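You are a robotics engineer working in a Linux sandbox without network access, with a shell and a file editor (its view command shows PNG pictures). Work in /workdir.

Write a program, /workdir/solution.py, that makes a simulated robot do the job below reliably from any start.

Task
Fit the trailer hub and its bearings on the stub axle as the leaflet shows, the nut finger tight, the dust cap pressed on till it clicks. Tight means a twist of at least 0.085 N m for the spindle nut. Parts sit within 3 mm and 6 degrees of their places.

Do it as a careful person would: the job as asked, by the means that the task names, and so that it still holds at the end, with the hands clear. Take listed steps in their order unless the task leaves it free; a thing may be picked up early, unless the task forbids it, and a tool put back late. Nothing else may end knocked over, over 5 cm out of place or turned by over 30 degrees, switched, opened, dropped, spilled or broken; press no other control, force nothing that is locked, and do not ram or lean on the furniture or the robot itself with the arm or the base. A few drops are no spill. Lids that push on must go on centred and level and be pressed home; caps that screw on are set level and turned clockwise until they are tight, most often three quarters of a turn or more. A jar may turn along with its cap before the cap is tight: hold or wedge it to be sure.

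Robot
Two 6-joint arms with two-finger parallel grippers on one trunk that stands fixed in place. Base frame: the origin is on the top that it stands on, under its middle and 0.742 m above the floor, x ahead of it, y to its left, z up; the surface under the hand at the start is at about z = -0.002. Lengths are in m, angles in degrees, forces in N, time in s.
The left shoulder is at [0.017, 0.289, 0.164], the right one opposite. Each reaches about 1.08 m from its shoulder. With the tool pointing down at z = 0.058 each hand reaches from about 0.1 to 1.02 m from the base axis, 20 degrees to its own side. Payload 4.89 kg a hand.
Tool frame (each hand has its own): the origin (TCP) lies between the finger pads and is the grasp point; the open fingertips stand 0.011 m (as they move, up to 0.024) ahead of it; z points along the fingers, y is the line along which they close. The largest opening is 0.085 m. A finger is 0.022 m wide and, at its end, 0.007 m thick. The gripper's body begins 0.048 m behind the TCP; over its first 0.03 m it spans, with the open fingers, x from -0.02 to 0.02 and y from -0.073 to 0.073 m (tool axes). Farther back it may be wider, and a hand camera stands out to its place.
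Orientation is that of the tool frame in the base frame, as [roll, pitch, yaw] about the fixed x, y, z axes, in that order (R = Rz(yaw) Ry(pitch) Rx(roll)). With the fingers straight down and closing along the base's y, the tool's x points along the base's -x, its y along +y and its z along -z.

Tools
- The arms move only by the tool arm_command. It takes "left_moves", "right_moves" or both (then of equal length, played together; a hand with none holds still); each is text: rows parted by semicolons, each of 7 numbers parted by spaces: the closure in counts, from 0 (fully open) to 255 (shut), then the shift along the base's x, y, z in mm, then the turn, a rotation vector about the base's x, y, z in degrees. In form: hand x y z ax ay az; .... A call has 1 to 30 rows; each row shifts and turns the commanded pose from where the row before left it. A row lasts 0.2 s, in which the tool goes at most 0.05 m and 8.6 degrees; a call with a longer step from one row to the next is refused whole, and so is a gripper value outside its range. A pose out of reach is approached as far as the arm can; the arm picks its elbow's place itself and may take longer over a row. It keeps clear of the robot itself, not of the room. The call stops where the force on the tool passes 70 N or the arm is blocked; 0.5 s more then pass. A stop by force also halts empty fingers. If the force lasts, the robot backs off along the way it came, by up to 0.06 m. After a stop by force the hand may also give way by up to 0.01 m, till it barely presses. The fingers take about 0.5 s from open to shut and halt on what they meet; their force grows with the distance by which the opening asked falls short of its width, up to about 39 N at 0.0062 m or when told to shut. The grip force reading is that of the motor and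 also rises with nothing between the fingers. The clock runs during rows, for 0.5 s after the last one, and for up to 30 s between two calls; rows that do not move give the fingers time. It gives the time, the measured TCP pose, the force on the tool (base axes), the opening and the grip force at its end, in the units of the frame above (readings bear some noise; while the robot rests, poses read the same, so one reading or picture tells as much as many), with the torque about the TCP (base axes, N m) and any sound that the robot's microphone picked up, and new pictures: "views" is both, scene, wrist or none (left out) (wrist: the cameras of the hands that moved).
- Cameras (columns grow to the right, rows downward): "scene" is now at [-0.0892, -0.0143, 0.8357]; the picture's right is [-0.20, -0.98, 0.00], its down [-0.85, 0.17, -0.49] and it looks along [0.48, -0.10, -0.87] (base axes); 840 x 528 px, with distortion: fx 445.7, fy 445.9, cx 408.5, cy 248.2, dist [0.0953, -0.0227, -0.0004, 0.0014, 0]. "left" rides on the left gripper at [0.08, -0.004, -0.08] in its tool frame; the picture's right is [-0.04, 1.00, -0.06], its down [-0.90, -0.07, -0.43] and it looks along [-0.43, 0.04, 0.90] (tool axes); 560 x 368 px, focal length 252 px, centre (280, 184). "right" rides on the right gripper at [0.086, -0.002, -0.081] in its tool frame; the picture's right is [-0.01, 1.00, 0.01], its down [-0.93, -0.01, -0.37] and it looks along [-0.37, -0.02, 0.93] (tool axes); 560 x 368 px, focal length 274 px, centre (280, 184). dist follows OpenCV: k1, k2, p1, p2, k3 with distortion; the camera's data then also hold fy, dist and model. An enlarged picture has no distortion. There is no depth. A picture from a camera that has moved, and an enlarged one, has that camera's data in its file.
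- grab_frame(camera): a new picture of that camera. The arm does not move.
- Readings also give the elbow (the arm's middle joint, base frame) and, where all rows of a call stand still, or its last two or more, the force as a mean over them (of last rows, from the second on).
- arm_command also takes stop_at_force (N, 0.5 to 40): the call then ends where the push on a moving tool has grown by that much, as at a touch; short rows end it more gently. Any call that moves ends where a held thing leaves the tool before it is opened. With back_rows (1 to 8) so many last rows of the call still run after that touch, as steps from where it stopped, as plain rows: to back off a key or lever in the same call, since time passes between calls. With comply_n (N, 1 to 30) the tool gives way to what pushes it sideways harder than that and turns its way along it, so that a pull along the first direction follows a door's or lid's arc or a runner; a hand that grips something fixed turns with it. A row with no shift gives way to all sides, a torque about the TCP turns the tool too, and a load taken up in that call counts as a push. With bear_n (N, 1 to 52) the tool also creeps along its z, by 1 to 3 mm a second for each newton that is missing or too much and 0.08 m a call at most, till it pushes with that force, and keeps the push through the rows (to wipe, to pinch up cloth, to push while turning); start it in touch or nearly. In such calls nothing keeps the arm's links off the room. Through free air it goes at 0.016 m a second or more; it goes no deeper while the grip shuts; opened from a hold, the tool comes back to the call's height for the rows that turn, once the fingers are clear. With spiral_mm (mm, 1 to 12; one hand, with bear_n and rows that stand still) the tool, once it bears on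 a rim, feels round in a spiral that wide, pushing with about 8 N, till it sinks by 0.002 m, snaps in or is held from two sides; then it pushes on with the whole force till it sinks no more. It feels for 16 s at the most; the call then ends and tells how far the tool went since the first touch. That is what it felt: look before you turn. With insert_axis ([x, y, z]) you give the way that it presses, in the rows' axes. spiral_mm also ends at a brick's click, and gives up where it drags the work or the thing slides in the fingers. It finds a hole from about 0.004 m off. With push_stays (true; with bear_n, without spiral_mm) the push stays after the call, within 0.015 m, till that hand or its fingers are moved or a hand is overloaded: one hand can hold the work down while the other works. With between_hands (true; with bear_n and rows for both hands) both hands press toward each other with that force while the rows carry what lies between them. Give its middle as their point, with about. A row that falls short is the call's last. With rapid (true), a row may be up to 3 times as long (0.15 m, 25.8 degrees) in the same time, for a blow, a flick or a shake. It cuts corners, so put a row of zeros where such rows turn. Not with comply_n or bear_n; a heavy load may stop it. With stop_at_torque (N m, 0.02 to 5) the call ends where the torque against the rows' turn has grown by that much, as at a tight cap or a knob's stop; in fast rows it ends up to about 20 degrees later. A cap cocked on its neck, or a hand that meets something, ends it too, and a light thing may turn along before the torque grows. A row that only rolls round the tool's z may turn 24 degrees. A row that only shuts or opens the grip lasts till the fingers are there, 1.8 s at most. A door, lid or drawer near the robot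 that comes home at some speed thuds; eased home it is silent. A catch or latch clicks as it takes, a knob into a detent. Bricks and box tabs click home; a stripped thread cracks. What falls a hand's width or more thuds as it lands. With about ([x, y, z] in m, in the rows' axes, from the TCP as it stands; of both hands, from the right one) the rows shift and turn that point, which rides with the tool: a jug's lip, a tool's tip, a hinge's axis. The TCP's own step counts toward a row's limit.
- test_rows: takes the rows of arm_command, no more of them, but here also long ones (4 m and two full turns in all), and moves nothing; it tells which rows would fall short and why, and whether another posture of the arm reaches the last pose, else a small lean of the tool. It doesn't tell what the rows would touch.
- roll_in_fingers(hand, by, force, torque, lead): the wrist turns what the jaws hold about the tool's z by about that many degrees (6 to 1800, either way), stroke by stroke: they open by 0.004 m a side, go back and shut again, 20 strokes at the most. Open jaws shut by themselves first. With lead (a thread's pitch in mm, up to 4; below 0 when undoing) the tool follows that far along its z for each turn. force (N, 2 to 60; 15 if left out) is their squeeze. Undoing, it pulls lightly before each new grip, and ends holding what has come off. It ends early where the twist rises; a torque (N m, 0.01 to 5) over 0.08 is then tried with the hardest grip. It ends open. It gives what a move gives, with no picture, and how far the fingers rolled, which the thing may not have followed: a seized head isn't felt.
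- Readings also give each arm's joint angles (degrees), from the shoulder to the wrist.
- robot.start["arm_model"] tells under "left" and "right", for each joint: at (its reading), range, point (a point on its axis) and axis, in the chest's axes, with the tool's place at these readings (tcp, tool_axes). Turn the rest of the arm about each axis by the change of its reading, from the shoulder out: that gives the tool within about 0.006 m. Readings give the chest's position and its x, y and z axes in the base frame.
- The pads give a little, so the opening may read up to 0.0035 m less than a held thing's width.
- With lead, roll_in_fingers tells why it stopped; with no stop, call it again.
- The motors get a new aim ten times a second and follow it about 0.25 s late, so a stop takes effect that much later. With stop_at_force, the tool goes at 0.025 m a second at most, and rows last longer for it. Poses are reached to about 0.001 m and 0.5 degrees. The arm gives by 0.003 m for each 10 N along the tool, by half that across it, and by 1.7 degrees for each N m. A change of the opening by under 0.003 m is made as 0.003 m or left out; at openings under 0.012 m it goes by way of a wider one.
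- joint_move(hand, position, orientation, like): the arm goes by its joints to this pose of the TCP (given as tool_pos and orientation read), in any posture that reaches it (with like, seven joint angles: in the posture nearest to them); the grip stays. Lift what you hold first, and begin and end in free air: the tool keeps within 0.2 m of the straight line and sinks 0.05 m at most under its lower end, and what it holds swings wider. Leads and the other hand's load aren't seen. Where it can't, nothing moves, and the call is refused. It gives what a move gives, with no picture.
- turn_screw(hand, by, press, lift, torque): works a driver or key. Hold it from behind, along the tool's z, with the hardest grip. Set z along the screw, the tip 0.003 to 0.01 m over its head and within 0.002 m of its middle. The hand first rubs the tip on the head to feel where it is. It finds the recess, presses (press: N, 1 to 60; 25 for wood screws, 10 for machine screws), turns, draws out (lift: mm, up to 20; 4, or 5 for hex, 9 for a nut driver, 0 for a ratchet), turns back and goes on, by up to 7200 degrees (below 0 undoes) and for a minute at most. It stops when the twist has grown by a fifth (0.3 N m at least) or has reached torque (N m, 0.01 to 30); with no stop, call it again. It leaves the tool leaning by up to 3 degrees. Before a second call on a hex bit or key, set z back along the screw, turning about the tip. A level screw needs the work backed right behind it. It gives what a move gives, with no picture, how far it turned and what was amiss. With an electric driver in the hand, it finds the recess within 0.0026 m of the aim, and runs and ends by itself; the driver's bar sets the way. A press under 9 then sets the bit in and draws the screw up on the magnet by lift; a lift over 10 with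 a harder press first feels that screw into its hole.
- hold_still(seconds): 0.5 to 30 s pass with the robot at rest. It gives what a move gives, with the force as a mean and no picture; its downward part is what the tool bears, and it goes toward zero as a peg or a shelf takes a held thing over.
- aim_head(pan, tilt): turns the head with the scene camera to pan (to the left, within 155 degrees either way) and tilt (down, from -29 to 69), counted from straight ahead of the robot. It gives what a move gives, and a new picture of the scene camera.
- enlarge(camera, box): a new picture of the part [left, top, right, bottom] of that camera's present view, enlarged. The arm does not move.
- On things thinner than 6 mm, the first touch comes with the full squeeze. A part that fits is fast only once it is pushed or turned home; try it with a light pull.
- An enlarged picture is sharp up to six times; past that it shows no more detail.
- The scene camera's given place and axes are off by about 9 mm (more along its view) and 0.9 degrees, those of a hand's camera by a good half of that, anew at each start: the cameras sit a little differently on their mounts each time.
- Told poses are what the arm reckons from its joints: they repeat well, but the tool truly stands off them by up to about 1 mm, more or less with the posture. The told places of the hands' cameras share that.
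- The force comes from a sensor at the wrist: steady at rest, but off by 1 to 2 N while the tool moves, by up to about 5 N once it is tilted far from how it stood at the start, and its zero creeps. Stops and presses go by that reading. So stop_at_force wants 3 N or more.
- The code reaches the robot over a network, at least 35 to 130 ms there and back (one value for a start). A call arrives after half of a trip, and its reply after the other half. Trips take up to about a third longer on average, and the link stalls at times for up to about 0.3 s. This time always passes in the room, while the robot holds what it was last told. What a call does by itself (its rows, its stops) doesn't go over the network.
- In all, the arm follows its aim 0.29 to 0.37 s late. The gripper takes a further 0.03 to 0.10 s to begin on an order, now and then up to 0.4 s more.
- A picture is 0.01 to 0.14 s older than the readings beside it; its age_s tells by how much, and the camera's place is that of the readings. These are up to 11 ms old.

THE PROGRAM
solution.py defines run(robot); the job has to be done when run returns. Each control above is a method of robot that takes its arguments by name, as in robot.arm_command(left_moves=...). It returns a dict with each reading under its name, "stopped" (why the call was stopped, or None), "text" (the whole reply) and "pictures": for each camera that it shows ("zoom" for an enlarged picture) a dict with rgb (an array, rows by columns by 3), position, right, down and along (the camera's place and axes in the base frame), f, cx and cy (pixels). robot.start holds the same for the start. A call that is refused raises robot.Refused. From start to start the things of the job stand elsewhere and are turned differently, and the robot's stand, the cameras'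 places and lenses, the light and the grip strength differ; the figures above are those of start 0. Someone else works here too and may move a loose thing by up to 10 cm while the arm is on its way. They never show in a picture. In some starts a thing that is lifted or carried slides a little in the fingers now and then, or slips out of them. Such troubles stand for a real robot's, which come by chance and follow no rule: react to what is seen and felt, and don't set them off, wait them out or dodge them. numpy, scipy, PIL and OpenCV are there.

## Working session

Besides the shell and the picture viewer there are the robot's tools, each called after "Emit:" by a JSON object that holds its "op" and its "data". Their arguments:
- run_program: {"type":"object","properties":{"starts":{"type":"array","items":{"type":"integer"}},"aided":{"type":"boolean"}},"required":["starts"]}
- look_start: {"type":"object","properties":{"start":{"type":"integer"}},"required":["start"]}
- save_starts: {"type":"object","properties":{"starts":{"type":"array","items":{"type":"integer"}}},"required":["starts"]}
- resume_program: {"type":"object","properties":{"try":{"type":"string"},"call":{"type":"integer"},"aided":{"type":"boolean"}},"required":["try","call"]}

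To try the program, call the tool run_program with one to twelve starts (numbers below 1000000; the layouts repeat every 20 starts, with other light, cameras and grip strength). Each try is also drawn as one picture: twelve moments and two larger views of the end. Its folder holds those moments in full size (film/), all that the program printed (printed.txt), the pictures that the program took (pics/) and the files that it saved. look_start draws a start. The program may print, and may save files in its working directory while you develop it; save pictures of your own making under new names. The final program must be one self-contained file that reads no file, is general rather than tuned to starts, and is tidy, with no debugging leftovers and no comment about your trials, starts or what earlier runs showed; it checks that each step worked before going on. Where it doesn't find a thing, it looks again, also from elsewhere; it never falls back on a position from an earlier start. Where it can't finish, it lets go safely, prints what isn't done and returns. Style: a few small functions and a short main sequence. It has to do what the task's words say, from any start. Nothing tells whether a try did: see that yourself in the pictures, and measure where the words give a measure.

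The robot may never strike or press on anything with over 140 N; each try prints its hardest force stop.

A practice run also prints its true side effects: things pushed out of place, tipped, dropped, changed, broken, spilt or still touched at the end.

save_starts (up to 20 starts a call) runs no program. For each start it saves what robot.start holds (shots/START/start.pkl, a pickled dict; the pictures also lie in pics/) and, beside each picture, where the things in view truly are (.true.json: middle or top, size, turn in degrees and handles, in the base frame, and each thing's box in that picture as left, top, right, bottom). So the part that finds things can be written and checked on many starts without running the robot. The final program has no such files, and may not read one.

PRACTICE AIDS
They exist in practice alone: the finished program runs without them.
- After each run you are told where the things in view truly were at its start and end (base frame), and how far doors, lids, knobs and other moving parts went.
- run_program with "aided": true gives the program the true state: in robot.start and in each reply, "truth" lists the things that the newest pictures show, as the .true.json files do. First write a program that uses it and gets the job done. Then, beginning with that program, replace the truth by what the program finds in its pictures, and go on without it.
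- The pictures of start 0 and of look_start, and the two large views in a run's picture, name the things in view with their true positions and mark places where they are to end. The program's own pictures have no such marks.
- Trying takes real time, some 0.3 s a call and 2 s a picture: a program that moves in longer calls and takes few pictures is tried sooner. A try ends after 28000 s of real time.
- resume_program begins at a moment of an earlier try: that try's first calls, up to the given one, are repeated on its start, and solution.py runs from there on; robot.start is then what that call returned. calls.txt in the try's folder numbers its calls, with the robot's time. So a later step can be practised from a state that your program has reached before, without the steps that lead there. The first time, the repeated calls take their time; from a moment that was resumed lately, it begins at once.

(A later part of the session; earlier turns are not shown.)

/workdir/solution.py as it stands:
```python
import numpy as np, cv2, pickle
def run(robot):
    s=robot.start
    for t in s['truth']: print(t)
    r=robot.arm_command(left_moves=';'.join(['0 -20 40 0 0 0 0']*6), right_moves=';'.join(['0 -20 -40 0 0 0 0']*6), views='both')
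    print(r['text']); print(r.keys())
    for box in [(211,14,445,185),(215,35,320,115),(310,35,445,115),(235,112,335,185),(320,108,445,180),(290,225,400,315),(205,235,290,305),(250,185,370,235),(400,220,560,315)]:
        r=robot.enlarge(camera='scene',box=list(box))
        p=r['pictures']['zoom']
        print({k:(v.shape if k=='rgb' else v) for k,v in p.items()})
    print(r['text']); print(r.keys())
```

Emit:
{"op": "run_program", "data": {"starts": [0], "aided": true}}

```text
start 0: the program ran to its end; ended at 2 s after 10 calls; force stops 0; side effects: none; picture: runs/002_start0/film.png
truly, at the start (base frame, m): large taper bearing middle [0.484, 0.091, 0.006], turned 43.0 degrees; trailer hub middle [0.371, 0.231, 0.026], turned 8.0 degrees; small taper bearing middle [0.494, 0.001, 0.006], turned 172.0 degrees; thrust washer middle [0.281, -0.139, 0.018], turned -96.0 degrees; nut retainer middle [0.208, -0.33, 0.006], turned 77.0 degrees; spindle nut middle [0.508, -0.245, 0.004], turned -145.0 degrees; dust cap middle [0.515, 0.174, 0.021], turned 87.0 degrees; leaflet middle [0.677, -0.012, 0.137], turned -96.0 degrees
truly, at the end (base frame, m): large taper bearing middle [0.484, 0.091, 0.006], turned 43.0 degrees; trailer hub middle [0.371, 0.231, 0.026], turned 8.0 degrees; small taper bearing middle [0.494, 0.001, 0.006], turned 172.0 degrees; thrust washer middle [0.281, -0.139, 0.018], turned -96.0 degrees; spindle nut middle [0.508, -0.245, 0.004], turned -145.0 degrees; dust cap middle [0.515, 0.174, 0.021], turned 87.0 degrees
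tures'])
{'position': array([-0.0892, -0.0144,  0.8357]), 'right': array([-0.198 , -0.9802,  0.    ]), 'down': array([-0.8537,  0.1724, -0.4915]), 'along': array([ 0.4818, -0.0973, -0.8709]), 'f': 1408.2, 'cx': 669.2, 'cy': 721.6, 'age_s': 0.044, 'rgb': (526, 840, 3)}
{'position': array([-0.0892, -0.0144,  0.8357]), 'right': array([-0.198 , -0.9802,  0.    ]), 'down': array([-0.8537,  0.1724, -0.4915]), 'along': array([ 0.4818, -0.0973, -0.8709]), 'f': 2997.0, 'cx': 1348.2, 'cy': 1400.9, 'age_s': 0.047, 'rgb': (526, 840, 3)}
{'position': array([-0.0892, -0.0144,  0.8357]), 'right': array([-0.198 , -0.9802,  0.    ]), 'down': array([-0.8537,  0.1724, -0.4915]), 'along': array([ 0.4818, -0.0973, -0.8709]), 'f': 2804.4, 'cx': 612.8, 'cy': 1333.3, 'age_s': 0.051, 'rgb': (526, 840, 3)}
{'position': array([-0.0892, -0.0143,  0.8357]), 'right': array([-0.1979, -0.9802,  0.    ]), 'down': array([-0.8537,  0.1724, -0.4915]), 'along': array([ 0.4818, -0.0973, -0.8709]), 'f': 3235.5, 'cx': 1305.3, 'cy': 977.5, 'age_s': 0.044, 'rgb': (526, 840, 3)}
{'position': array([-0.0892, -0.0143,  0.8357]), 'right': array([-0.1979, -0.9802,  0.    ]), 'down': array([-0.8537,  0.1724, -0.4915]), 'along': array([ 0.4818, -0.0973, -0.8709]), 'f': 3009.7, 'cx': 594.5, 'cy': 960.4, 'age_s': 0.038, 'rgb': (526, 840, 3)}
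{'position': array([-0.0892, -0.0143,  0.8357]), 'right': array([-0.1979, -0.9802,  0.    ]), 'down': array([-0.8537,  0.1724, -0.4915]), 'along': array([ 0.4818, -0.0973, -0.8709]), 'f': 2609.5, 'cx': 789.9, 'cy': 135.4, 'age_s': 0.031, 'rgb': (526, 840, 3)}
{'position': array([-0.0892, -0.0143,  0.8357]), 'right': array([-0.1979, -0.9802,  0.    ]), 'down': array([-0.8537,  0.1724, -0.4915]), 'along': array([ 0.4818, -0.0973, -0.8709]), 'f': 3371.6, 'cx': 1622.2, 'cy': 99.1, 'age_s': 0.034, 'rgb': (526, 840, 3)}
{'position': array([-0.0892, -0.0143,  0.8357]), 'right': array([-0.1979, -0.9802,  0.    ]), 'down': array([-0.8537,  0.1724, -0.4915]), 'along': array([ 0.4818, -0.0973, -0.8709]), 'f': 3160.4, 'cx': 1112.4, 'cy': 532.4, 'age_s': 0.028, 'rgb': (526, 840, 3)}
{'position': array([-0.0892, -0.0143,  0.8357]), 'right': array([-0.1979, -0.9802,  0.    ]), 'down': array([-0.8537,  0.1724, -0.4915]), 'along': array([ 0.4818, -0.0973, -0.8709]), 'f': 2366.1, 'cx': 45.1, 'cy': 160.6, 'age_s': 0.031, 'rgb': (526, 840, 3)}
5.31 times; it has an f, cx and cy of its own
dict_keys(['stopped', 'text', '5.31 times; it has an f, cx and cy of its own', 'truth', 'pictures'])
```

```bash
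cd /workdir && ls -R runs/002_start0 | head -60; head -c 3500 runs/002_start0/printed.txt | tail -c 2000; cat runs/002_start0/calls.txt | cut -c1-200; python3 -c "
import cv2,glob,numpy as np
f=sorted(glob.glob('runs/002_start0/pics/*zoom*.png'))
print(f)
I=[cv2.imread(x) for x in f]
cv2.imwrite('dev/a.png',np.vstack([np.hstack(I[1:3]),np.hstack(I[3:5])]))
cv2.imwrite('dev/b.png',np.vstack([np.hstack(I[5:7]),np.hstack(I[7:9])]))
"
```

```text
runs/002_start0:
calls.txt
film
film.png
pics
printed.txt
solution.py

runs/002_start0/film:
00_0s.png
01_0s.png
02_0s.png
03_2s.png
04_2s.png
05_2s.png
06_2s.png
07_2s.png
08_2s.png
09_2s.png
10_2s.png
11_2s.png

runs/002_start0/pics:
000_left.json
000_left.png
000_right.json
000_right.png
000_scene.json
000_scene.png
001_left.json
001_left.png
001_right.json
001_right.png
001_scene.json
001_scene.png
002_zoom.json
002_zoom.png
003_zoom.json
003_zoom.png
004_zoom.json
004_zoom.png
005_zoom.json
005_zoom.png
006_zoom.json
006_zoom.png
007_zoom.json
007_zoom.png
008_zoom.json
008_zoom.png
009_zoom.json
009_zoom.png
010_zoom.json
010_zoom.png
ht_orientation: [179.7, 0.2, -180.0]
right_force: [-0.3, 1.1, 0.6]
right_ft_torque: [-0.16, -0.02, 0.02]
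right_width: 0.0853
right_grasp_force: 0.0
right_joint angles: [-21.5, -22.8, 0.0, 108.5, 85.7, 89.7, -21.5]
right_elbow: [-0.0908, -0.3531, 0.5559]
left joints allow a turn about the tool's z of: [150.0, -190.0]
right joints allow a turn about the tool's z of: [190.0, -150.0]
chest position: [-0.0, 0.0001, 0.1641]
chest axes: [[1.0, 0.0, 0.0], [0.0, 1.0, 0.0], [0.0, 0.0, 1.0]]
head pan, tilt: [-11.4, 60.6]
dict_keys(['stopped', 'text', 'time_s', 'left_tool_pos', 'left_orientation', 'left_force', 'left_ft_torque', 'left_width', 'left_grasp_force', 'left_joint angles', 'left_elbow', 'right_tool_pos', 'right_orientation', 'right_force', 'right_ft_torque', 'right_width', 'right_grasp_force', 'right_joint angles', 'right_elbow', "left joints allow a turn about the tool's z of", "right joints allow a turn about the tool's z of", 'chest position', 'chest axes', 'head pan, tilt', 'truth', 'pictures'])
{'position': array([-0.0892, -0.0144,  0.8357]), 'right': array([-0.198 , -0.9802,  0.    ]), 'down': array([-0.8537,  0.1724, -0.4915]), 'along': array([ 0.4818, -0.0973, -0.8709]), 'f': 1408.2, 'cx': 669.2, 'cy': 721.6, 'age_s': 0.044, 'rgb': (526, 840, 3)}
{'position': array([-0.0892, -0.0144,  0.8357]), 'right': array([-0.198 , -0.9802,  0.    ]), 'down': array([-0.8537,  0.1724, -0.4915]), 'along': array([ 0.4818, -0.0973, -0.8709]), 'f': 2997.0, 'cx': 1348.2, 'cy': 1400.9, 'age_s': 0.047, 'rgb': (526, 840, 3)}
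{'position': array([-0.0892, -0.0144,  0.8357]), 'right': array([-0.198 , -0.9802,  0.    ]), 'down': array([-0.8537,  0.1724, -0.4915]), 'along': array([ 0.4818, -0.0973, -0.8709]), 'f': 2804.4, 'cx': 612.8, 'cy': 1333.3, 'age_s': 0.051, 'rgb': (526, 840, 3)}
{'position': array([-0.0892, -0.0143,  0.8357]), 'right': array([-0.1979, -0.9802,  0.    ]), 'down': array([-0.8537,  0.1724, -0.4915]), 'along': array([ 0.4818, -0.0973, -0.8709]), 'f': 3235.5, 'cx': 131 1.8 s arm_command
2 1.9 s enlarge
3 2.0 s enlarge
4 2.0 s enlarge
5 2.1 s enlarge
6 2.2 s enlarge
7 2.2 s enlarge
8 2.3 s enlarge
9 2.4 s enlarge
10 2.4 s enlarge
['runs/002_start0/pics/002_zoom.png', 'runs/002_start0/pics/003_zoom.png', 'runs/002_start0/pics/004_zoom.png', 'runs/002_start0/pics/005_zoom.png', 'runs/002_start0/pics/006_zoom.png', 'runs/002_start0/pics/007_zoom.png', 'runs/002_start0/pics/008_zoom.png', 'runs/002_start0/pics/009_zoom.png', 'runs/002_start0/pics/010_zoom.png']
```

View /workdir/dev/a.png

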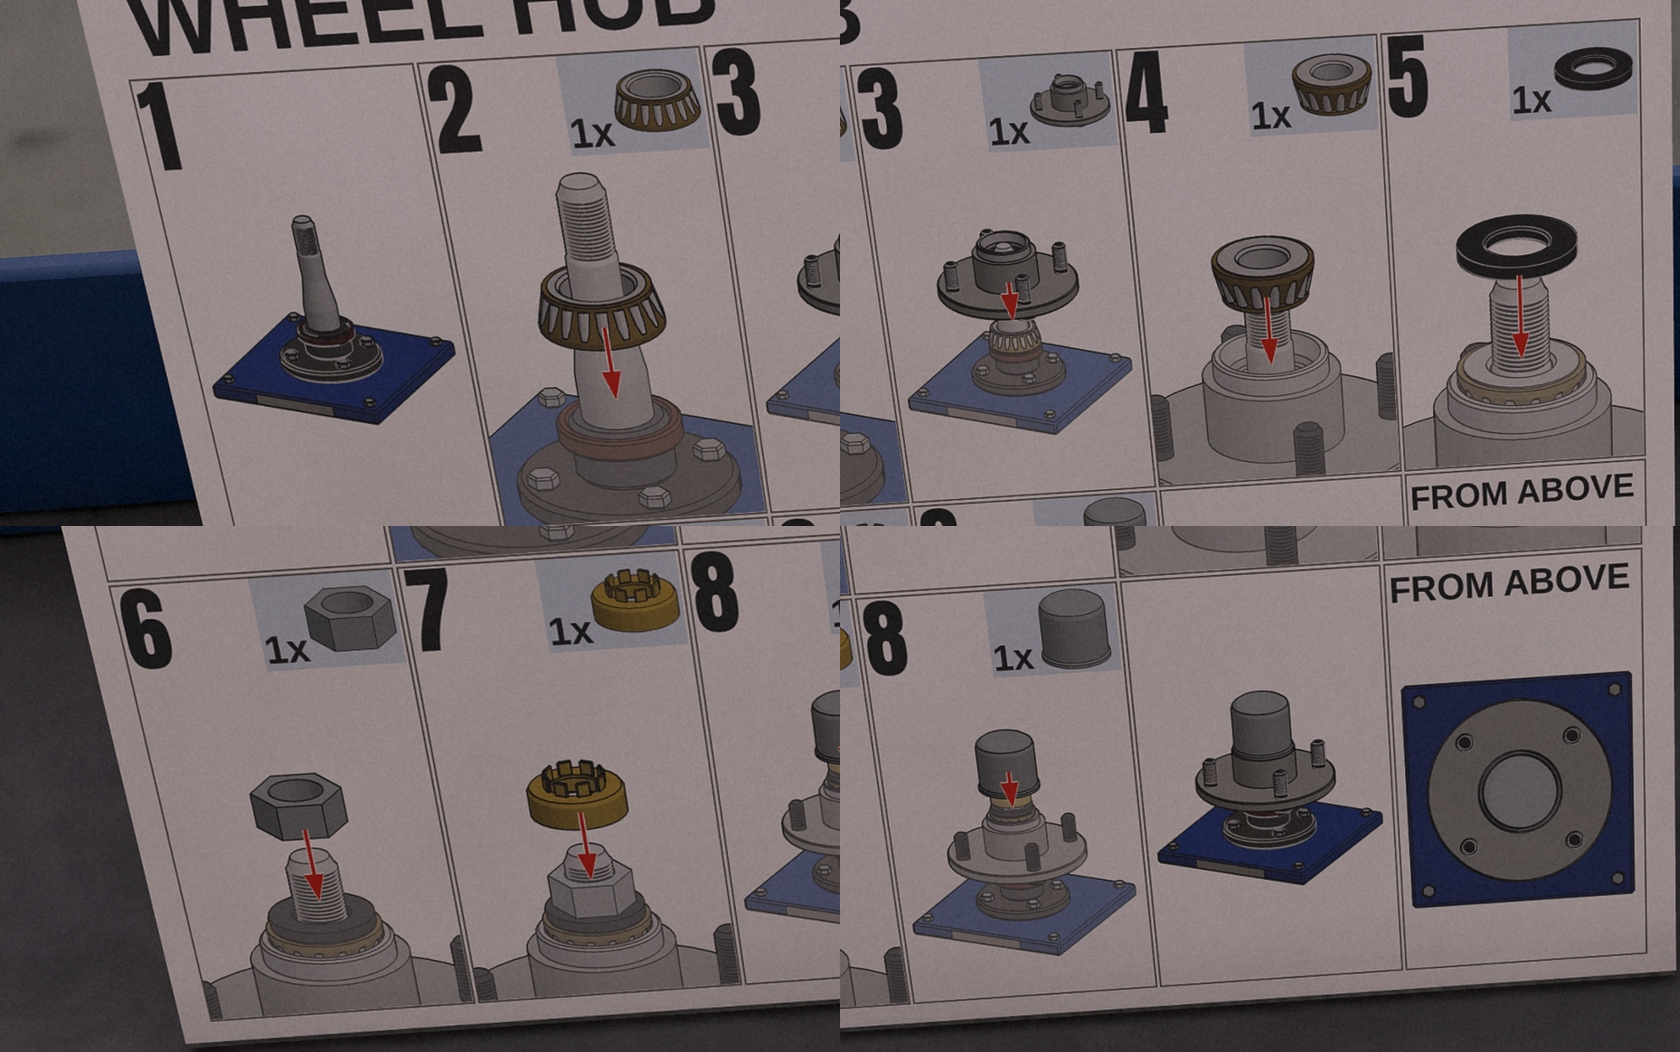

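View /workdir/dev/b.png

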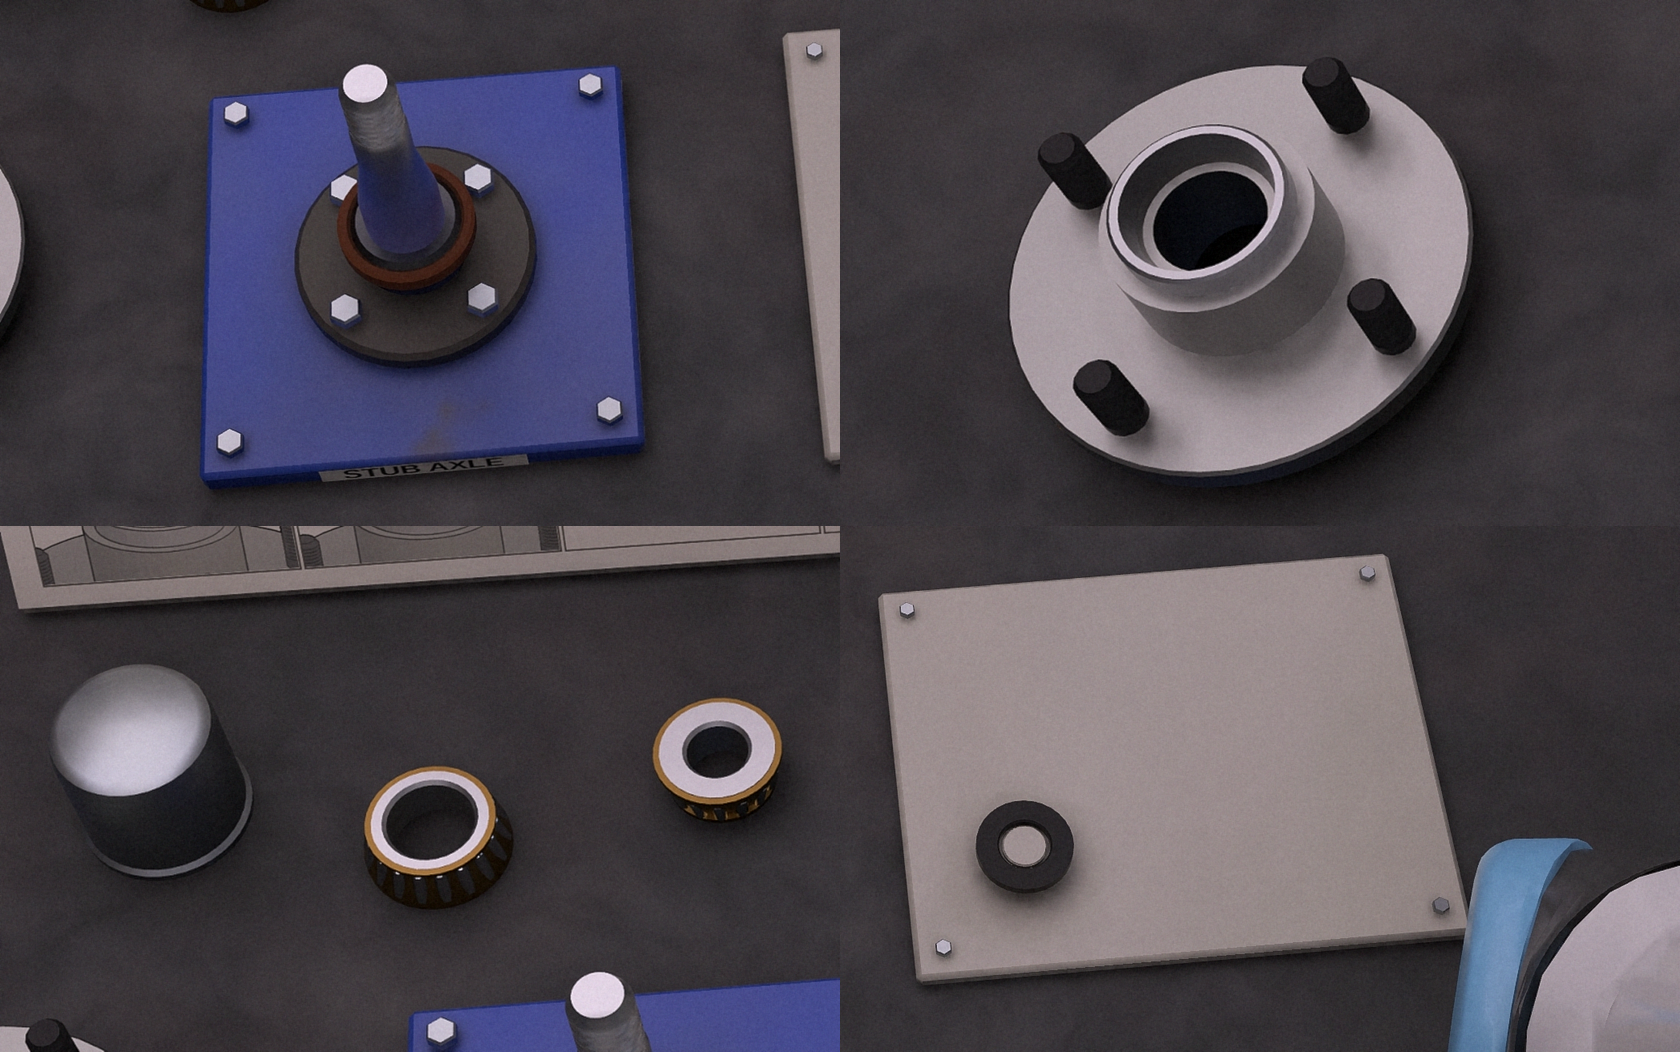

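Emit:
{"op": "save_starts", "data": {"starts": [20,21,22,23,24,25,26,27,28,29,30,31,32,33,34,35,36,37,38,39]}}

```text
shots/20: start.pkl, pics/000_scene.true.json, pics/000_right.true.json, pics/000_left.true.json
shots/21: start.pkl, pics/000_scene.true.json, pics/000_right.true.json, pics/000_left.true.json
shots/22: start.pkl, pics/000_scene.true.json, pics/000_right.true.json, pics/000_left.true.json
shots/23: start.pkl, pics/000_scene.true.json, pics/000_right.true.json, pics/000_left.true.json
shots/24: start.pkl, pics/000_scene.true.json, pics/000_right.true.json, pics/000_left.true.json
shots/25: start.pkl, pics/000_scene.true.json, pics/000_right.true.json, pics/000_left.true.json
shots/26: start.pkl, pics/000_scene.true.json, pics/000_right.true.json, pics/000_left.true.json
shots/27: start.pkl, pics/000_scene.true.json, pics/000_right.true.json, pics/000_left.true.json
shots/28: start.pkl, pics/000_scene.true.json, pics/000_right.true.json, pics/000_left.true.json
shots/29: start.pkl, pics/000_scene.true.json, pics/000_right.true.json, pics/000_left.true.json
shots/30: start.pkl, pics/000_scene.true.json, pics/000_right.true.json, pics/000_left.true.json
shots/31: start.pkl, pics/000_scene.true.json, pics/000_right.true.json, pics/000_left.true.json
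shots/32: start.pkl, pics/000_scene.true.json, pics/000_right.true.json, pics/000_left.true.json
shots/33: start.pkl, pics/000_scene.true.json, pics/000_right.true.json, pics/000_left.true.json
shots/34: start.pkl, pics/000_scene.true.json, pics/000_right.true.json, pics/000_left.true.json
shots/35: start.pkl, pics/000_scene.true.json, pics/000_right.true.json, pics/000_left.true.json
shots/36: start.pkl, pics/000_scene.true.json, pics/000_right.true.json, pics/000_left.true.json
shots/37: start.pkl, pics/000_scene.true.json, pics/000_right.true.json, pics/000_left.true.json
shots/38: start.pkl, pics/000_scene.true.json, pics/000_right.true.json, pics/000_left.true.json
shots/39: start.pkl, pics/000_scene.true.json, pics/000_right.true.json, pics/000_left.true.json
```

```bash
cd /workdir && cat > dev/tr.py <<'EOF'
import json,pickle
SH={'dust cap':'cap','large taper bearing':'large','nut retainer':'retainer','small taper bearing':'small','spindle nut':'nut','thrust washer':'washer','trailer hub':'hub'}
def truth(s):
    T={}
    for c in ['scene','left','right']:
        for t in json.load(open(f'/workdir/shots/{s}/pics/000_{c}.true.json'))['things']:
            T[SH.get(t['name'],t['name'])]=t
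    return T
def start(s): return pickle.load(open(f'/workdir/shots/{s}/start.pkl','rb'))
def line(s):
    T=truth(s)
    return f'{s:3d} '+' '.join((f"{n[:3]}({T[n]['centre'][0]*1000:.0f},{T[n]['centre'][1]*1000:.0f}"+(f" T{T[n]['tilt']}" if T[n]['tilt'] else '')+')') if n in T else n+'?' for n in SH.values())+f" s={T['hub']['size'][0]}"
EOF
cd dev && python3 -c "
from tr import *
for s in range(20):
    print(line(s)); print(line(s+20))
"
```

```text
  0 cap(515,174) lar(484,91) ret(208,-330) sma(494,1) nut(508,-245) was(281,-139) hub(371,231) s=0.124
 20 cap(515,174) lar(484,91) ret(208,-330) sma(494,1) nut(508,-245) was(282,-139) hub(371,231) s=0.124
  1 cap(517,185) lar(514,48) ret(161,-209) sma(540,-26) nut(358,-62 T24) was(387,-149) hub(298,356) s=0.123
 21 cap(517,185) lar(514,48) ret(161,-209) sma(540,-26) nut(358,-62 T24) was(387,-149) hub(298,356) s=0.123
  2 cap(359,304) lar(364,-233) ret(517,-220) sma(585,-118) nut(225,-187) was(315,-176) hub(418,161) s=0.133
 22 cap(359,304) lar(365,-233) ret(517,-220) sma(585,-117) nut(225,-187) was(315,-176) hub(418,161) s=0.133
  3 cap(434,153) lar(291,142) ret(495,-321) sma(226,-151) nut(196,26) was(299,-197) hub(166,261) s=0.127
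 23 cap(434,153) lar(291,142) ret(495,-321) sma(226,-151) nut(196,26) was(299,-197) hub(166,261) s=0.127
  4 cap(328,59) lar(152,-195) ret(247,-61) sma(453,65) nut(211,156) was(277,-17) hub(444,257) s=0.117
 24 cap(328,59) lar(152,-195) ret(247,-61) sma(453,65) nut(211,156) was(277,-17) hub(444,257) s=0.117
  5 cap(327,253) lar(333,-202) ret(250,-219 T19) sma(491,-119) nut(170,-12) was(350,-89) hub(479,32) s=0.118
 25 cap(327,253) lar(333,-202) ret(249,-219 T18) sma(491,-119) nut(170,-12) was(350,-89) hub(479,32) s=0.118
  6 cap(367,-3) lar(452,82) ret(328,-260 T17) sma(488,-282) nut(175,24) was(283,-84) hub(288,233) s=0.121
 26 cap(366,-3) lar(452,82) ret(328,-260 T17) sma(488,-282) nut(175,24) was(283,-84) hub(288,233) s=0.121
  7 cap(375,161) lar(392,-147) ret(74,-276) sma(118,61) nut(418,42) was(206,-110) hub(248,255) s=0.127
 27 cap(375,161) lar(393,-146) ret(74,-276) sma(118,61) nut(418,42) was(206,-110) hub(248,255) s=0.127
  8 cap(513,220) lar(160,-192) ret(354,-186) sma(160,-29) nut(519,-47) was(312,-84) hub(463,352) s=0.117
 28 cap(513,220) lar(160,-192) ret(354,-186) sma(160,-29) nut(519,-47) was(312,-84) hub(463,352) s=0.117
  9 cap(365,258) lar(399,85) ret(208,-21 T17) sma(398,-8) nut(292,-134) was(232,-75) hub(5,218) s=0.134
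 29 cap(365,258) lar(399,85) ret(208,-22 T17) sma(398,-8) nut(292,-134) was(232,-75) hub(5,218) s=0.134
 10 cap(254,100) lar(238,-227) ret(454,-19) sma(249,-73) nut(515,-128) was(278,16) hub(195,291) s=0.118
 30 cap(254,100) lar(238,-227) ret(454,-19) sma(249,-73) nut(515,-128) was(278,16) hub(195,291) s=0.118
 11 cap(420,130) lar(347,-185) ret(195,-137) sma(460,-129) nut(343,-274) was(266,-207) hub(213,207) s=0.13
 31 cap(420,130) lar(347,-185) ret(195,-137) sma(460,-129) nut(343,-274) was(266,-207) hub(213,207) s=0.13
 12 cap(476,12) lar(361,-91) ret(377,-203) sma(188,-20) nut(201,89) was(302,-87) hub(358,224) s=0.127
 32 cap(476,11) lar(361,-91) ret(377,-203) sma(188,-20) nut(201,89) was(302,-87) hub(358,224) s=0.127
 13 cap(456,290) lar(413,-41) ret(566,-115) sma(527,-205) nut(526,9) was(394,-117) hub(250,270) s=0.121
 33 cap(456,290) lar(413,-41) ret(566,-115) sma(527,-205) nut(526,9) was(394,-117) hub(250,270) s=0.121
 14 cap(486,153) lar(447,-123) ret(165,-51) sma(256,-48) nut(178,-201) was(364,-165) hub(510,14) s=0.126
 34 cap(486,153) lar(447,-123) ret(165,-51) sma(256,-48) nut(178,-201) was(364,-165) hub(510,14) s=0.126
 15 cap(249,261) lar(138,95) ret(287,20 T19) sma(273,-114) nut(109,-89) was(317,-43) hub(303,389) s=0.118
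 35 cap(249,261) lar(138,95) ret(287,20 T19) sma(273,-115) nut(109,-89) was(317,-44) hub(303,389) s=0.118
 16 cap(504,316) lar(355,-271) ret(128,-107) sma(450,-201 T20) nut(205,-8) was(344,-121) hub(478,34) s=0.123
 36 cap(504,316) lar(355,-271) ret(128,-107) sma(450,-201 T20) nut(205,-8) was(343,-119) hub(478,34) s=0.123
 17 cap(194,240) lar(111,125) ret(264,-145 T13) sma(197,83) nut(382,22) was(296,31) hub(441,499) s=0.132
 37 cap(194,240) lar(111,125) ret(265,-144 T13) sma(197,83) nut(382,22) was(296,31) hub(441,499) s=0.132
 18 cap(296,401) lar(365,-187) ret(215,-49) sma(544,-44) nut(449,-203) was(325,-81) hub(290,241) s=0.118
 38 cap(296,401) lar(365,-187) ret(215,-49) sma(544,-44) nut(449,-203) was(325,-81) hub(290,241) s=0.118
 19 cap(569,-64) lar(354,-147) ret(504,-226) sma(257,-68) nut(514,-158) was(394,-267) hub(357,146) s=0.119
 39 cap(569,-65) lar(354,-147) ret(504,-226) sma(257,-69) nut(514,-158) was(394,-267) hub(357,146) s=0.119
```

View /workdir/runs/002_start0/film.png

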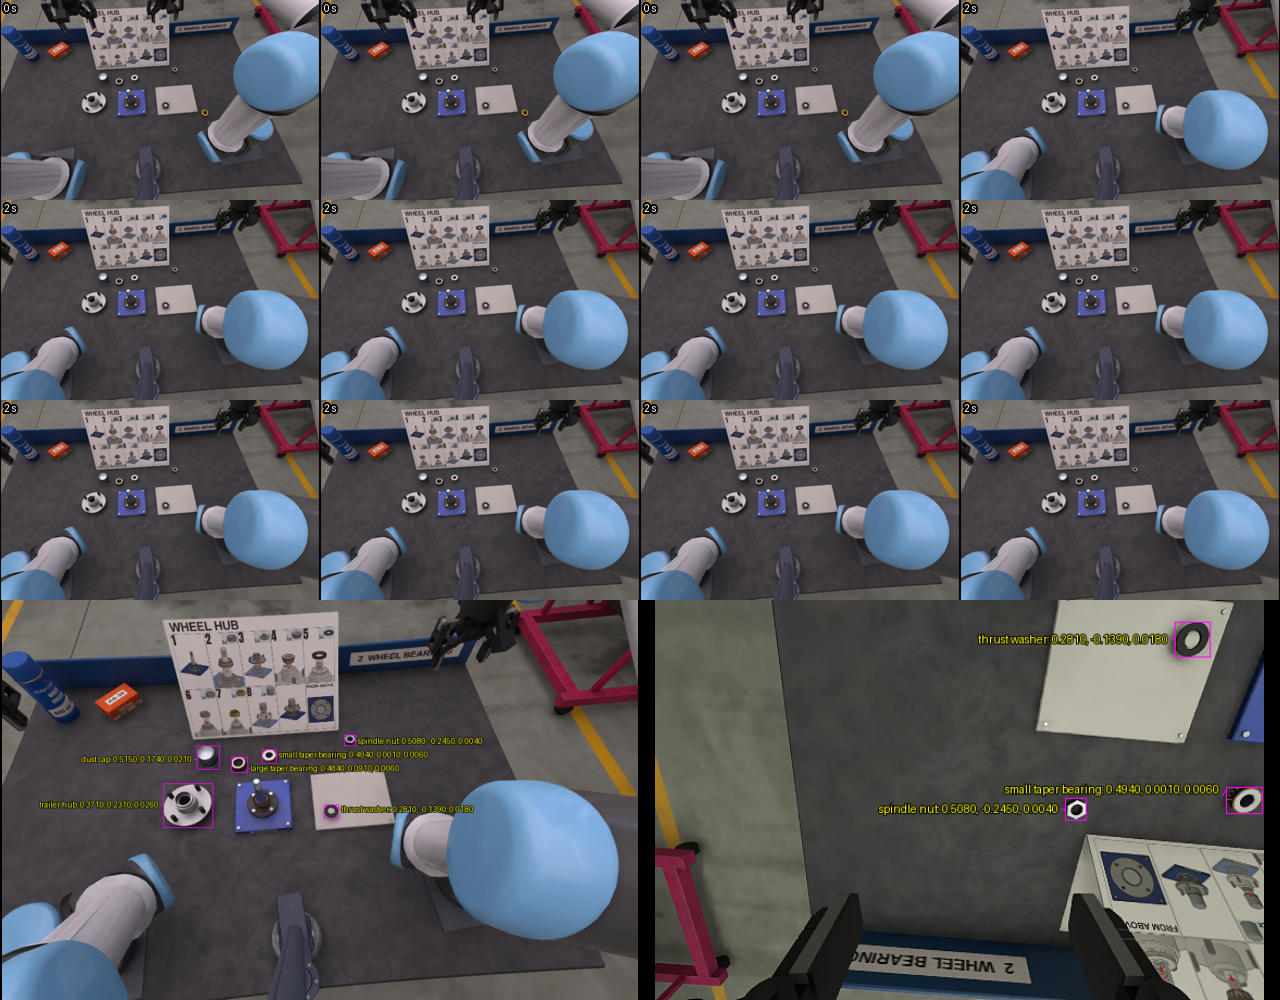

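```bash
cd /workdir && cat > dev/lib0.py <<'EOF'
import numpy as np, cv2, pickle, time
from scipy.spatial.transform import Rotation as Rot
np.set_printoptions(precision=4,suppress=True,linewidth=160)
SH={'dust cap':'cap','large taper bearing':'large','nut retainer':'retainer','small taper bearing':'small','spindle nut':'nut','thrust washer':'washer','trailer hub':'hub'}
DOWN=np.diag([-1.,1,-1])
def rz(a): return Rot.from_euler('z',a,degrees=True).as_matrix()
def ry(a): return Rot.from_euler('y',a,degrees=True).as_matrix()
def rx(a): return Rot.from_euler('x',a,degrees=True).as_matrix()
def down(yaw=0,pitch=0,roll=0): return rz(yaw)@DOWN@ry(pitch)@rx(roll)
LOG=[]
def tru(r): return {SH.get(t['name'],t['name']):t for t in r.get('truth',[])}
class Arm:
    def __init__(s,robot,side):
        s.robot=robot; s.side=side; s.grip=0
        r=robot.start
        if side+'_tool_pos' not in r: r=robot.hold_still(seconds=0.5)
        s.read(r)
    def read(s,r):
        s.r=r
        s.p=np.array(r[s.side+'_tool_pos']); s.R=Rot.from_euler('xyz',r[s.side+'_orientation'],degrees=True).as_matrix()
        s.f=np.array(r[s.side+'_force']); s.t=np.array(r[s.side+'_ft_torque']); s.w=r[s.side+'_width']; s.q=r[s.side+'_joint angles']
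        return r
    def rows(s,rows,**k):
        txt=';'.join('%d '%round(r[0])+' '.join('%.4f'%x for x in r[1:]) for r in rows)
        return s.read(s.robot.arm_command(**{s.side+'_moves':txt},**k))
    def move(s,p=None,R=None,step=0.04,turn=8,rest=0,**k):
        p=s.p if p is None else np.array(p,float); R=s.R if R is None else R
        while True:
            d=p-s.p; w=Rot.from_matrix(R@s.R.T).as_rotvec(degrees=True)
            n=max(1,int(np.ceil(max(np.linalg.norm(d)/step,np.linalg.norm(w)/turn))))
            m=min(n,30-rest)
            r=s.rows([[s.grip,*(d*1000/n),*(w/n)]]*m+[[s.grip,0,0,0,0,0,0]]*rest,**k)
            if m==n or r['stopped']: return r
    def jaws(s,g,n=3):
        s.grip=g
        return s.rows([[g,0,0,0,0,0,0]]*n)
    def show(s,tag=''):
        extra=[l for l in s.r['text'].split('\n') if not l.startswith(('left','right','chest','head','time_s'))]
        print(tag,'t',s.r['time_s'],'p',s.p,'o',s.r[s.side+'_orientation'],'F',s.f,'T',s.t,'w',s.w,'gf',s.r[s.side+'_grasp_force'],'stop',s.r['stopped'],extra or '')
    def pic(s,tag='',at=None,rad=None):
        if at is None:
            r=s.robot.grab_frame(camera=s.side); p=r['pictures'][s.side]
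        else:
            c=s.cam()
            r=s.robot.enlarge(camera=s.side,box=box(c,at,rad,560,368)); p=r['pictures']['zoom']
        LOG.append(dict(tag=tag,side=s.side,p=s.p.copy(),R=s.R.copy(),q=s.q,w=s.w,pic=p,truth=tru(r)))
        return p
    def cam(s):
        if not hasattr(s,'mount'):
            p=s.robot.grab_frame(camera=s.side)['pictures'][s.side]
            s.mount=(s.R.T@(p['position']-s.p),s.R.T@np.array([p['right'],p['down'],p['along']]).T,p['f'])
        A=s.R@s.mount[1]
        return dict(position=s.p+s.R@s.mount[0],right=A[:,0],down=A[:,1],along=A[:,2],f=s.mount[2],cx=280,cy=184)
def box(c,at,rad,W,H):
    d=np.array(at)-c['position']; z=d@c['along']
    u=c['cx']+c['f']*(d@c['right'])/z; v=c['cy']+c['f']*(d@c['down'])/z
    h=min(c['f']*rad/z,H/2); w=h*W/H
    u=np.clip(u,w,W-w); v=np.clip(v,h,H-h)
    return [int(round(x)) for x in (u-w,v-h,u+w,v+h)]
def save(): pickle.dump(LOG,open('log.pkl','wb'))
EOF
cat dev/lib0.py - > solution.py <<'EOF'
def run(robot):
    T=tru(robot.start)
    L=Arm(robot,'left'); Rr=Arm(robot,'right')
    L.cam(); Rr.cam()
    Rr.move([0.4,-0.35,0.35])
    ax=np.array([0.345,0.04,0.13])
    L.move([0.345,0.04,0.2],down()); L.show('a')
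    for i in range(3): L.read(robot.hold_still(seconds=0.5)); L.show('hold')
    L.rows([[0,0,0,0,0,0,0]]); L.show('zero')
    L.rows([[0,0,0,40,0,0,0]]); L.show('+40')
    L.rows([[0,0,0,-40,0,0,0]]); L.show('-40')
    L.rows([[0,0,0,0,0,0,0]]); L.show('zero')
    for yaw,pitch,z in [(0,0,0.2),(-70,0,0.2),(70,0,0.2),(0,25,0.2),(0,-25,0.2),(0,0,0.17)]:
        R=down(yaw,pitch)
        L.move(ax-R[:,2]*(z-0.13),R,rest=2); L.show(f'{yaw} {pitch}')
        t=time.time(); L.pic('axle'); L.pic('tip',ax,0.025); print(time.time()-t)
    save()
EOF
```

```text
(no output)
```

Emit:
{"op": "run_program", "data": {"starts": [0], "aided": true}}

```text
start 0: the program ran to its end; ended at 27 s after 29 calls; force stops 0; side effects: none; picture: runs/004_start0/film.png
truly, at the start (base frame, m): large taper bearing middle [0.484, 0.091, 0.006], turned 43.0 degrees; trailer hub middle [0.371, 0.231, 0.026], turned 8.0 degrees; small taper bearing middle [0.494, 0.001, 0.006], turned 172.0 degrees; thrust washer middle [0.281, -0.139, 0.018], turned -96.0 degrees; nut retainer middle [0.208, -0.33, 0.006], turned 77.0 degrees; spindle nut middle [0.508, -0.245, 0.004], turned -145.0 degrees; dust cap middle [0.515, 0.174, 0.021], turned 87.0 degrees; leaflet middle [0.677, -0.012, 0.137], turned -96.0 degrees
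truly, at the end (base frame, m): large taper bearing middle [0.484, 0.091, 0.006], turned 43.0 degrees; trailer hub middle [0.371, 0.231, 0.026], turned 8.0 degrees; small taper bearing middle [0.494, 0.001, 0.006], turned 172.0 degrees; thrust washer middle [0.281, -0.139, 0.018], turned -96.0 degrees; nut retainer middle [0.208, -0.33, 0.006], turned 77.0 degrees; spindle nut middle [0.508, -0.245, 0.004], turned -145.0 degrees; dust cap middle [0.515, 0.174, 0.021], turned 87.0 degrees; leaflet middle [0.677, -0.012, 0.137], turned -96.0 degrees
a t 4.0 p [0.3453 0.0396 0.2006] o [179.9, 0.1, 180.0] F [0.6 0.2 0. ] T [-0.03  0.09  0.  ] w 0.0853 gf 0.0 stop None 
hold t 5.1 p [0.3452 0.0396 0.2002] o [-179.9, 0.0, 179.9] F [0.3 0.2 0.1] T [-0.03  0.06  0.  ] w 0.0853 gf 0.0 stop None 
hold t 6.1 p [0.3452 0.0396 0.2001] o [-179.9, 0.0, 179.9] F [ 0.3  0.3 -0.1] T [-0.03  0.05  0.  ] w 0.0853 gf 0.1 stop None 
hold t 7.2 p [0.3452 0.0396 0.2001] o [-179.9, 0.0, 179.9] F [ 0.5 -0.2  0.1] T [0.03 0.09 0.  ] w 0.0853 gf 0.1 stop None 
zero t 8.0 p [0.3452 0.0396 0.2001] o [-179.9, 0.0, 179.9] F [ 0.2  0.3 -0.1] T [-0.04  0.04  0.01] w 0.0853 gf 0.0 stop None 
+40 t 8.8 p [0.3451 0.0397 0.2411] o [-179.8, 0.1, 179.9] F [ 0.1 -0.1 -0.6] T [ 0.01  0.02 -0.02] w 0.0853 gf 0.0 stop None 
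-40 t 9.7 p [0.3448 0.0396 0.2001] o [180.0, 0.0, 180.0] F [ 0.3 -0.3  0.5] T [0.04 0.04 0.  ] w 0.0853 gf 0.1 stop None 
zero t 10.5 p [0.3449 0.0396 0.2003] o [-179.9, 0.0, 179.9] F [ 0.4 -0.2  0.7] T [0.04 0.06 0.01] w 0.0853 gf 0.0 stop None 
0 0 t 11.7 p [0.3455 0.0406 0.2003] o [-179.9, 0.0, 180.0] F [ 0.4 -0.4  0.3] T [0.06 0.06 0.01] w 0.0853 gf 0.0 stop None 
0.8633966445922852
-70 0 t 14.7 p [0.3449 0.0391 0.1999] o [-179.9, 0.1, 110.2] F [ 0.5 -0.7 -0.1] T [0.1  0.07 0.  ] w 0.0853 gf 0.0 stop None 
0.9322817325592041
70 0 t 19.4 p [0.3442 0.0417 0.1996] o [179.7, -0.3, -110.0] F [ 0.1 -0.4 -0.1] T [0.05 0.01 0.01] w 0.0853 gf 0.2 stop None 
1.108144998550415
0 25 t 22.6 p [0.3742 0.0388 0.1943] o [179.9, -24.9, 179.9] F [ 0.  -0.5  0.8] T [ 0.05 -0.07 -0.02] w 0.0853 gf 0.0 stop None 
0.9158608913421631
0 -25 t 25.1 p [0.3154 0.0408 0.1934] o [-180.0, 25.1, 180.0] F [ 0.5 -0.3 -0.1] T [0.06 0.09 0.  ] w 0.0853 gf 0.0 stop None 
1.1968178749084473
0 0 t 27.1 p [0.3453 0.0392 0.1704] o [-179.9, -0.1, -180.0] F [ 0.1 -0.7  0.1] T [0.1  0.01 0.02] w 0.0853 gf 0.1 stop None 
0.9112613201141357
```

```bash
cd /workdir && cat > dev/mont.py <<'EOF'
import sys,glob,cv2,numpy as np
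def mont(ims,out,cols=3,w=560):
    h=int(w*368/560)
    ims=[cv2.resize(i,(w,h),interpolation=cv2.INTER_AREA) if i.shape[:2]!=(h,w) else i for i in ims]
    while len(ims)%cols: ims.append(np.zeros_like(ims[0]))
    cv2.imwrite(out,np.vstack([np.hstack(ims[i:i+cols]) for i in range(0,len(ims),cols)]))
def last(k=-1): return sorted(glob.glob('/workdir/runs/*'))[k]
if __name__=='__main__':
    run=last() if sys.argv[1]=='-' else glob.glob(f'/workdir/runs/{int(sys.argv[1]):03d}_*')[0]
    f=[x for x in sorted(glob.glob(run+'/pics/*.png')) if '/000_' not in x]
    f=eval('f['+sys.argv[2]+']') if ':' in sys.argv[2] else [x for x in f if int(x.split('/')[-1][:3]) in eval('['+sys.argv[2]+']')]
    ims=[]
    for x in f:
        i=cv2.imread(x); cv2.putText(i,x.split('/')[-1][:-4],(5,20),0,0.7,(0,255,255),2); ims.append(i)
    mont(ims,'/workdir/dev/a.png',int(sys.argv[3]) if len(sys.argv)>3 else 3,int(sys.argv[4]) if len(sys.argv)>4 else 560)
EOF
cat $(ls -d runs/* | tail -1)/printed.txt; python3 dev/mont.py - 2: 4 420
```

```text
a t 4.0 p [0.3453 0.0396 0.2006] o [179.9, 0.1, 180.0] F [0.6 0.2 0. ] T [-0.03  0.09  0.  ] w 0.0853 gf 0.0 stop None 
hold t 5.1 p [0.3452 0.0396 0.2002] o [-179.9, 0.0, 179.9] F [0.3 0.2 0.1] T [-0.03  0.06  0.  ] w 0.0853 gf 0.0 stop None 
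hold t 6.1 p [0.3452 0.0396 0.2001] o [-179.9, 0.0, 179.9] F [ 0.3  0.3 -0.1] T [-0.03  0.05  0.  ] w 0.0853 gf 0.1 stop None 
hold t 7.2 p [0.3452 0.0396 0.2001] o [-179.9, 0.0, 179.9] F [ 0.5 -0.2  0.1] T [0.03 0.09 0.  ] w 0.0853 gf 0.1 stop None 
zero t 8.0 p [0.3452 0.0396 0.2001] o [-179.9, 0.0, 179.9] F [ 0.2  0.3 -0.1] T [-0.04  0.04  0.01] w 0.0853 gf 0.0 stop None 
+40 t 8.8 p [0.3451 0.0397 0.2411] o [-179.8, 0.1, 179.9] F [ 0.1 -0.1 -0.6] T [ 0.01  0.02 -0.02] w 0.0853 gf 0.0 stop None 
-40 t 9.7 p [0.3448 0.0396 0.2001] o [180.0, 0.0, 180.0] F [ 0.3 -0.3  0.5] T [0.04 0.04 0.  ] w 0.0853 gf 0.1 stop None 
zero t 10.5 p [0.3449 0.0396 0.2003] o [-179.9, 0.0, 179.9] F [ 0.4 -0.2  0.7] T [0.04 0.06 0.01] w 0.0853 gf 0.0 stop None 
0 0 t 11.7 p [0.3455 0.0406 0.2003] o [-179.9, 0.0, 180.0] F [ 0.4 -0.4  0.3] T [0.06 0.06 0.01] w 0.0853 gf 0.0 stop None 
0.8633966445922852
-70 0 t 14.7 p [0.3449 0.0391 0.1999] o [-179.9, 0.1, 110.2] F [ 0.5 -0.7 -0.1] T [0.1  0.07 0.  ] w 0.0853 gf 0.0 stop None 
0.9322817325592041
70 0 t 19.4 p [0.3442 0.0417 0.1996] o [179.7, -0.3, -110.0] F [ 0.1 -0.4 -0.1] T [0.05 0.01 0.01] w 0.0853 gf 0.2 stop None 
1.108144998550415
0 25 t 22.6 p [0.3742 0.0388 0.1943] o [179.9, -24.9, 179.9] F [ 0.  -0.5  0.8] T [ 0.05 -0.07 -0.02] w 0.0853 gf 0.0 stop None 
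0.9158608913421631
0 -25 t 25.1 p [0.3154 0.0408 0.1934] o [-180.0, 25.1, 180.0] F [ 0.5 -0.3 -0.1] T [0.06 0.09 0.  ] w 0.0853 gf 0.0 stop None 
1.1968178749084473
0 0 t 27.1 p [0.3453 0.0392 0.1704] o [-179.9, -0.1, -180.0] F [ 0.1 -0.7  0.1] T [0.1  0.01 0.02] w 0.0853 gf 0.1 stop None 
0.9112613201141357
```

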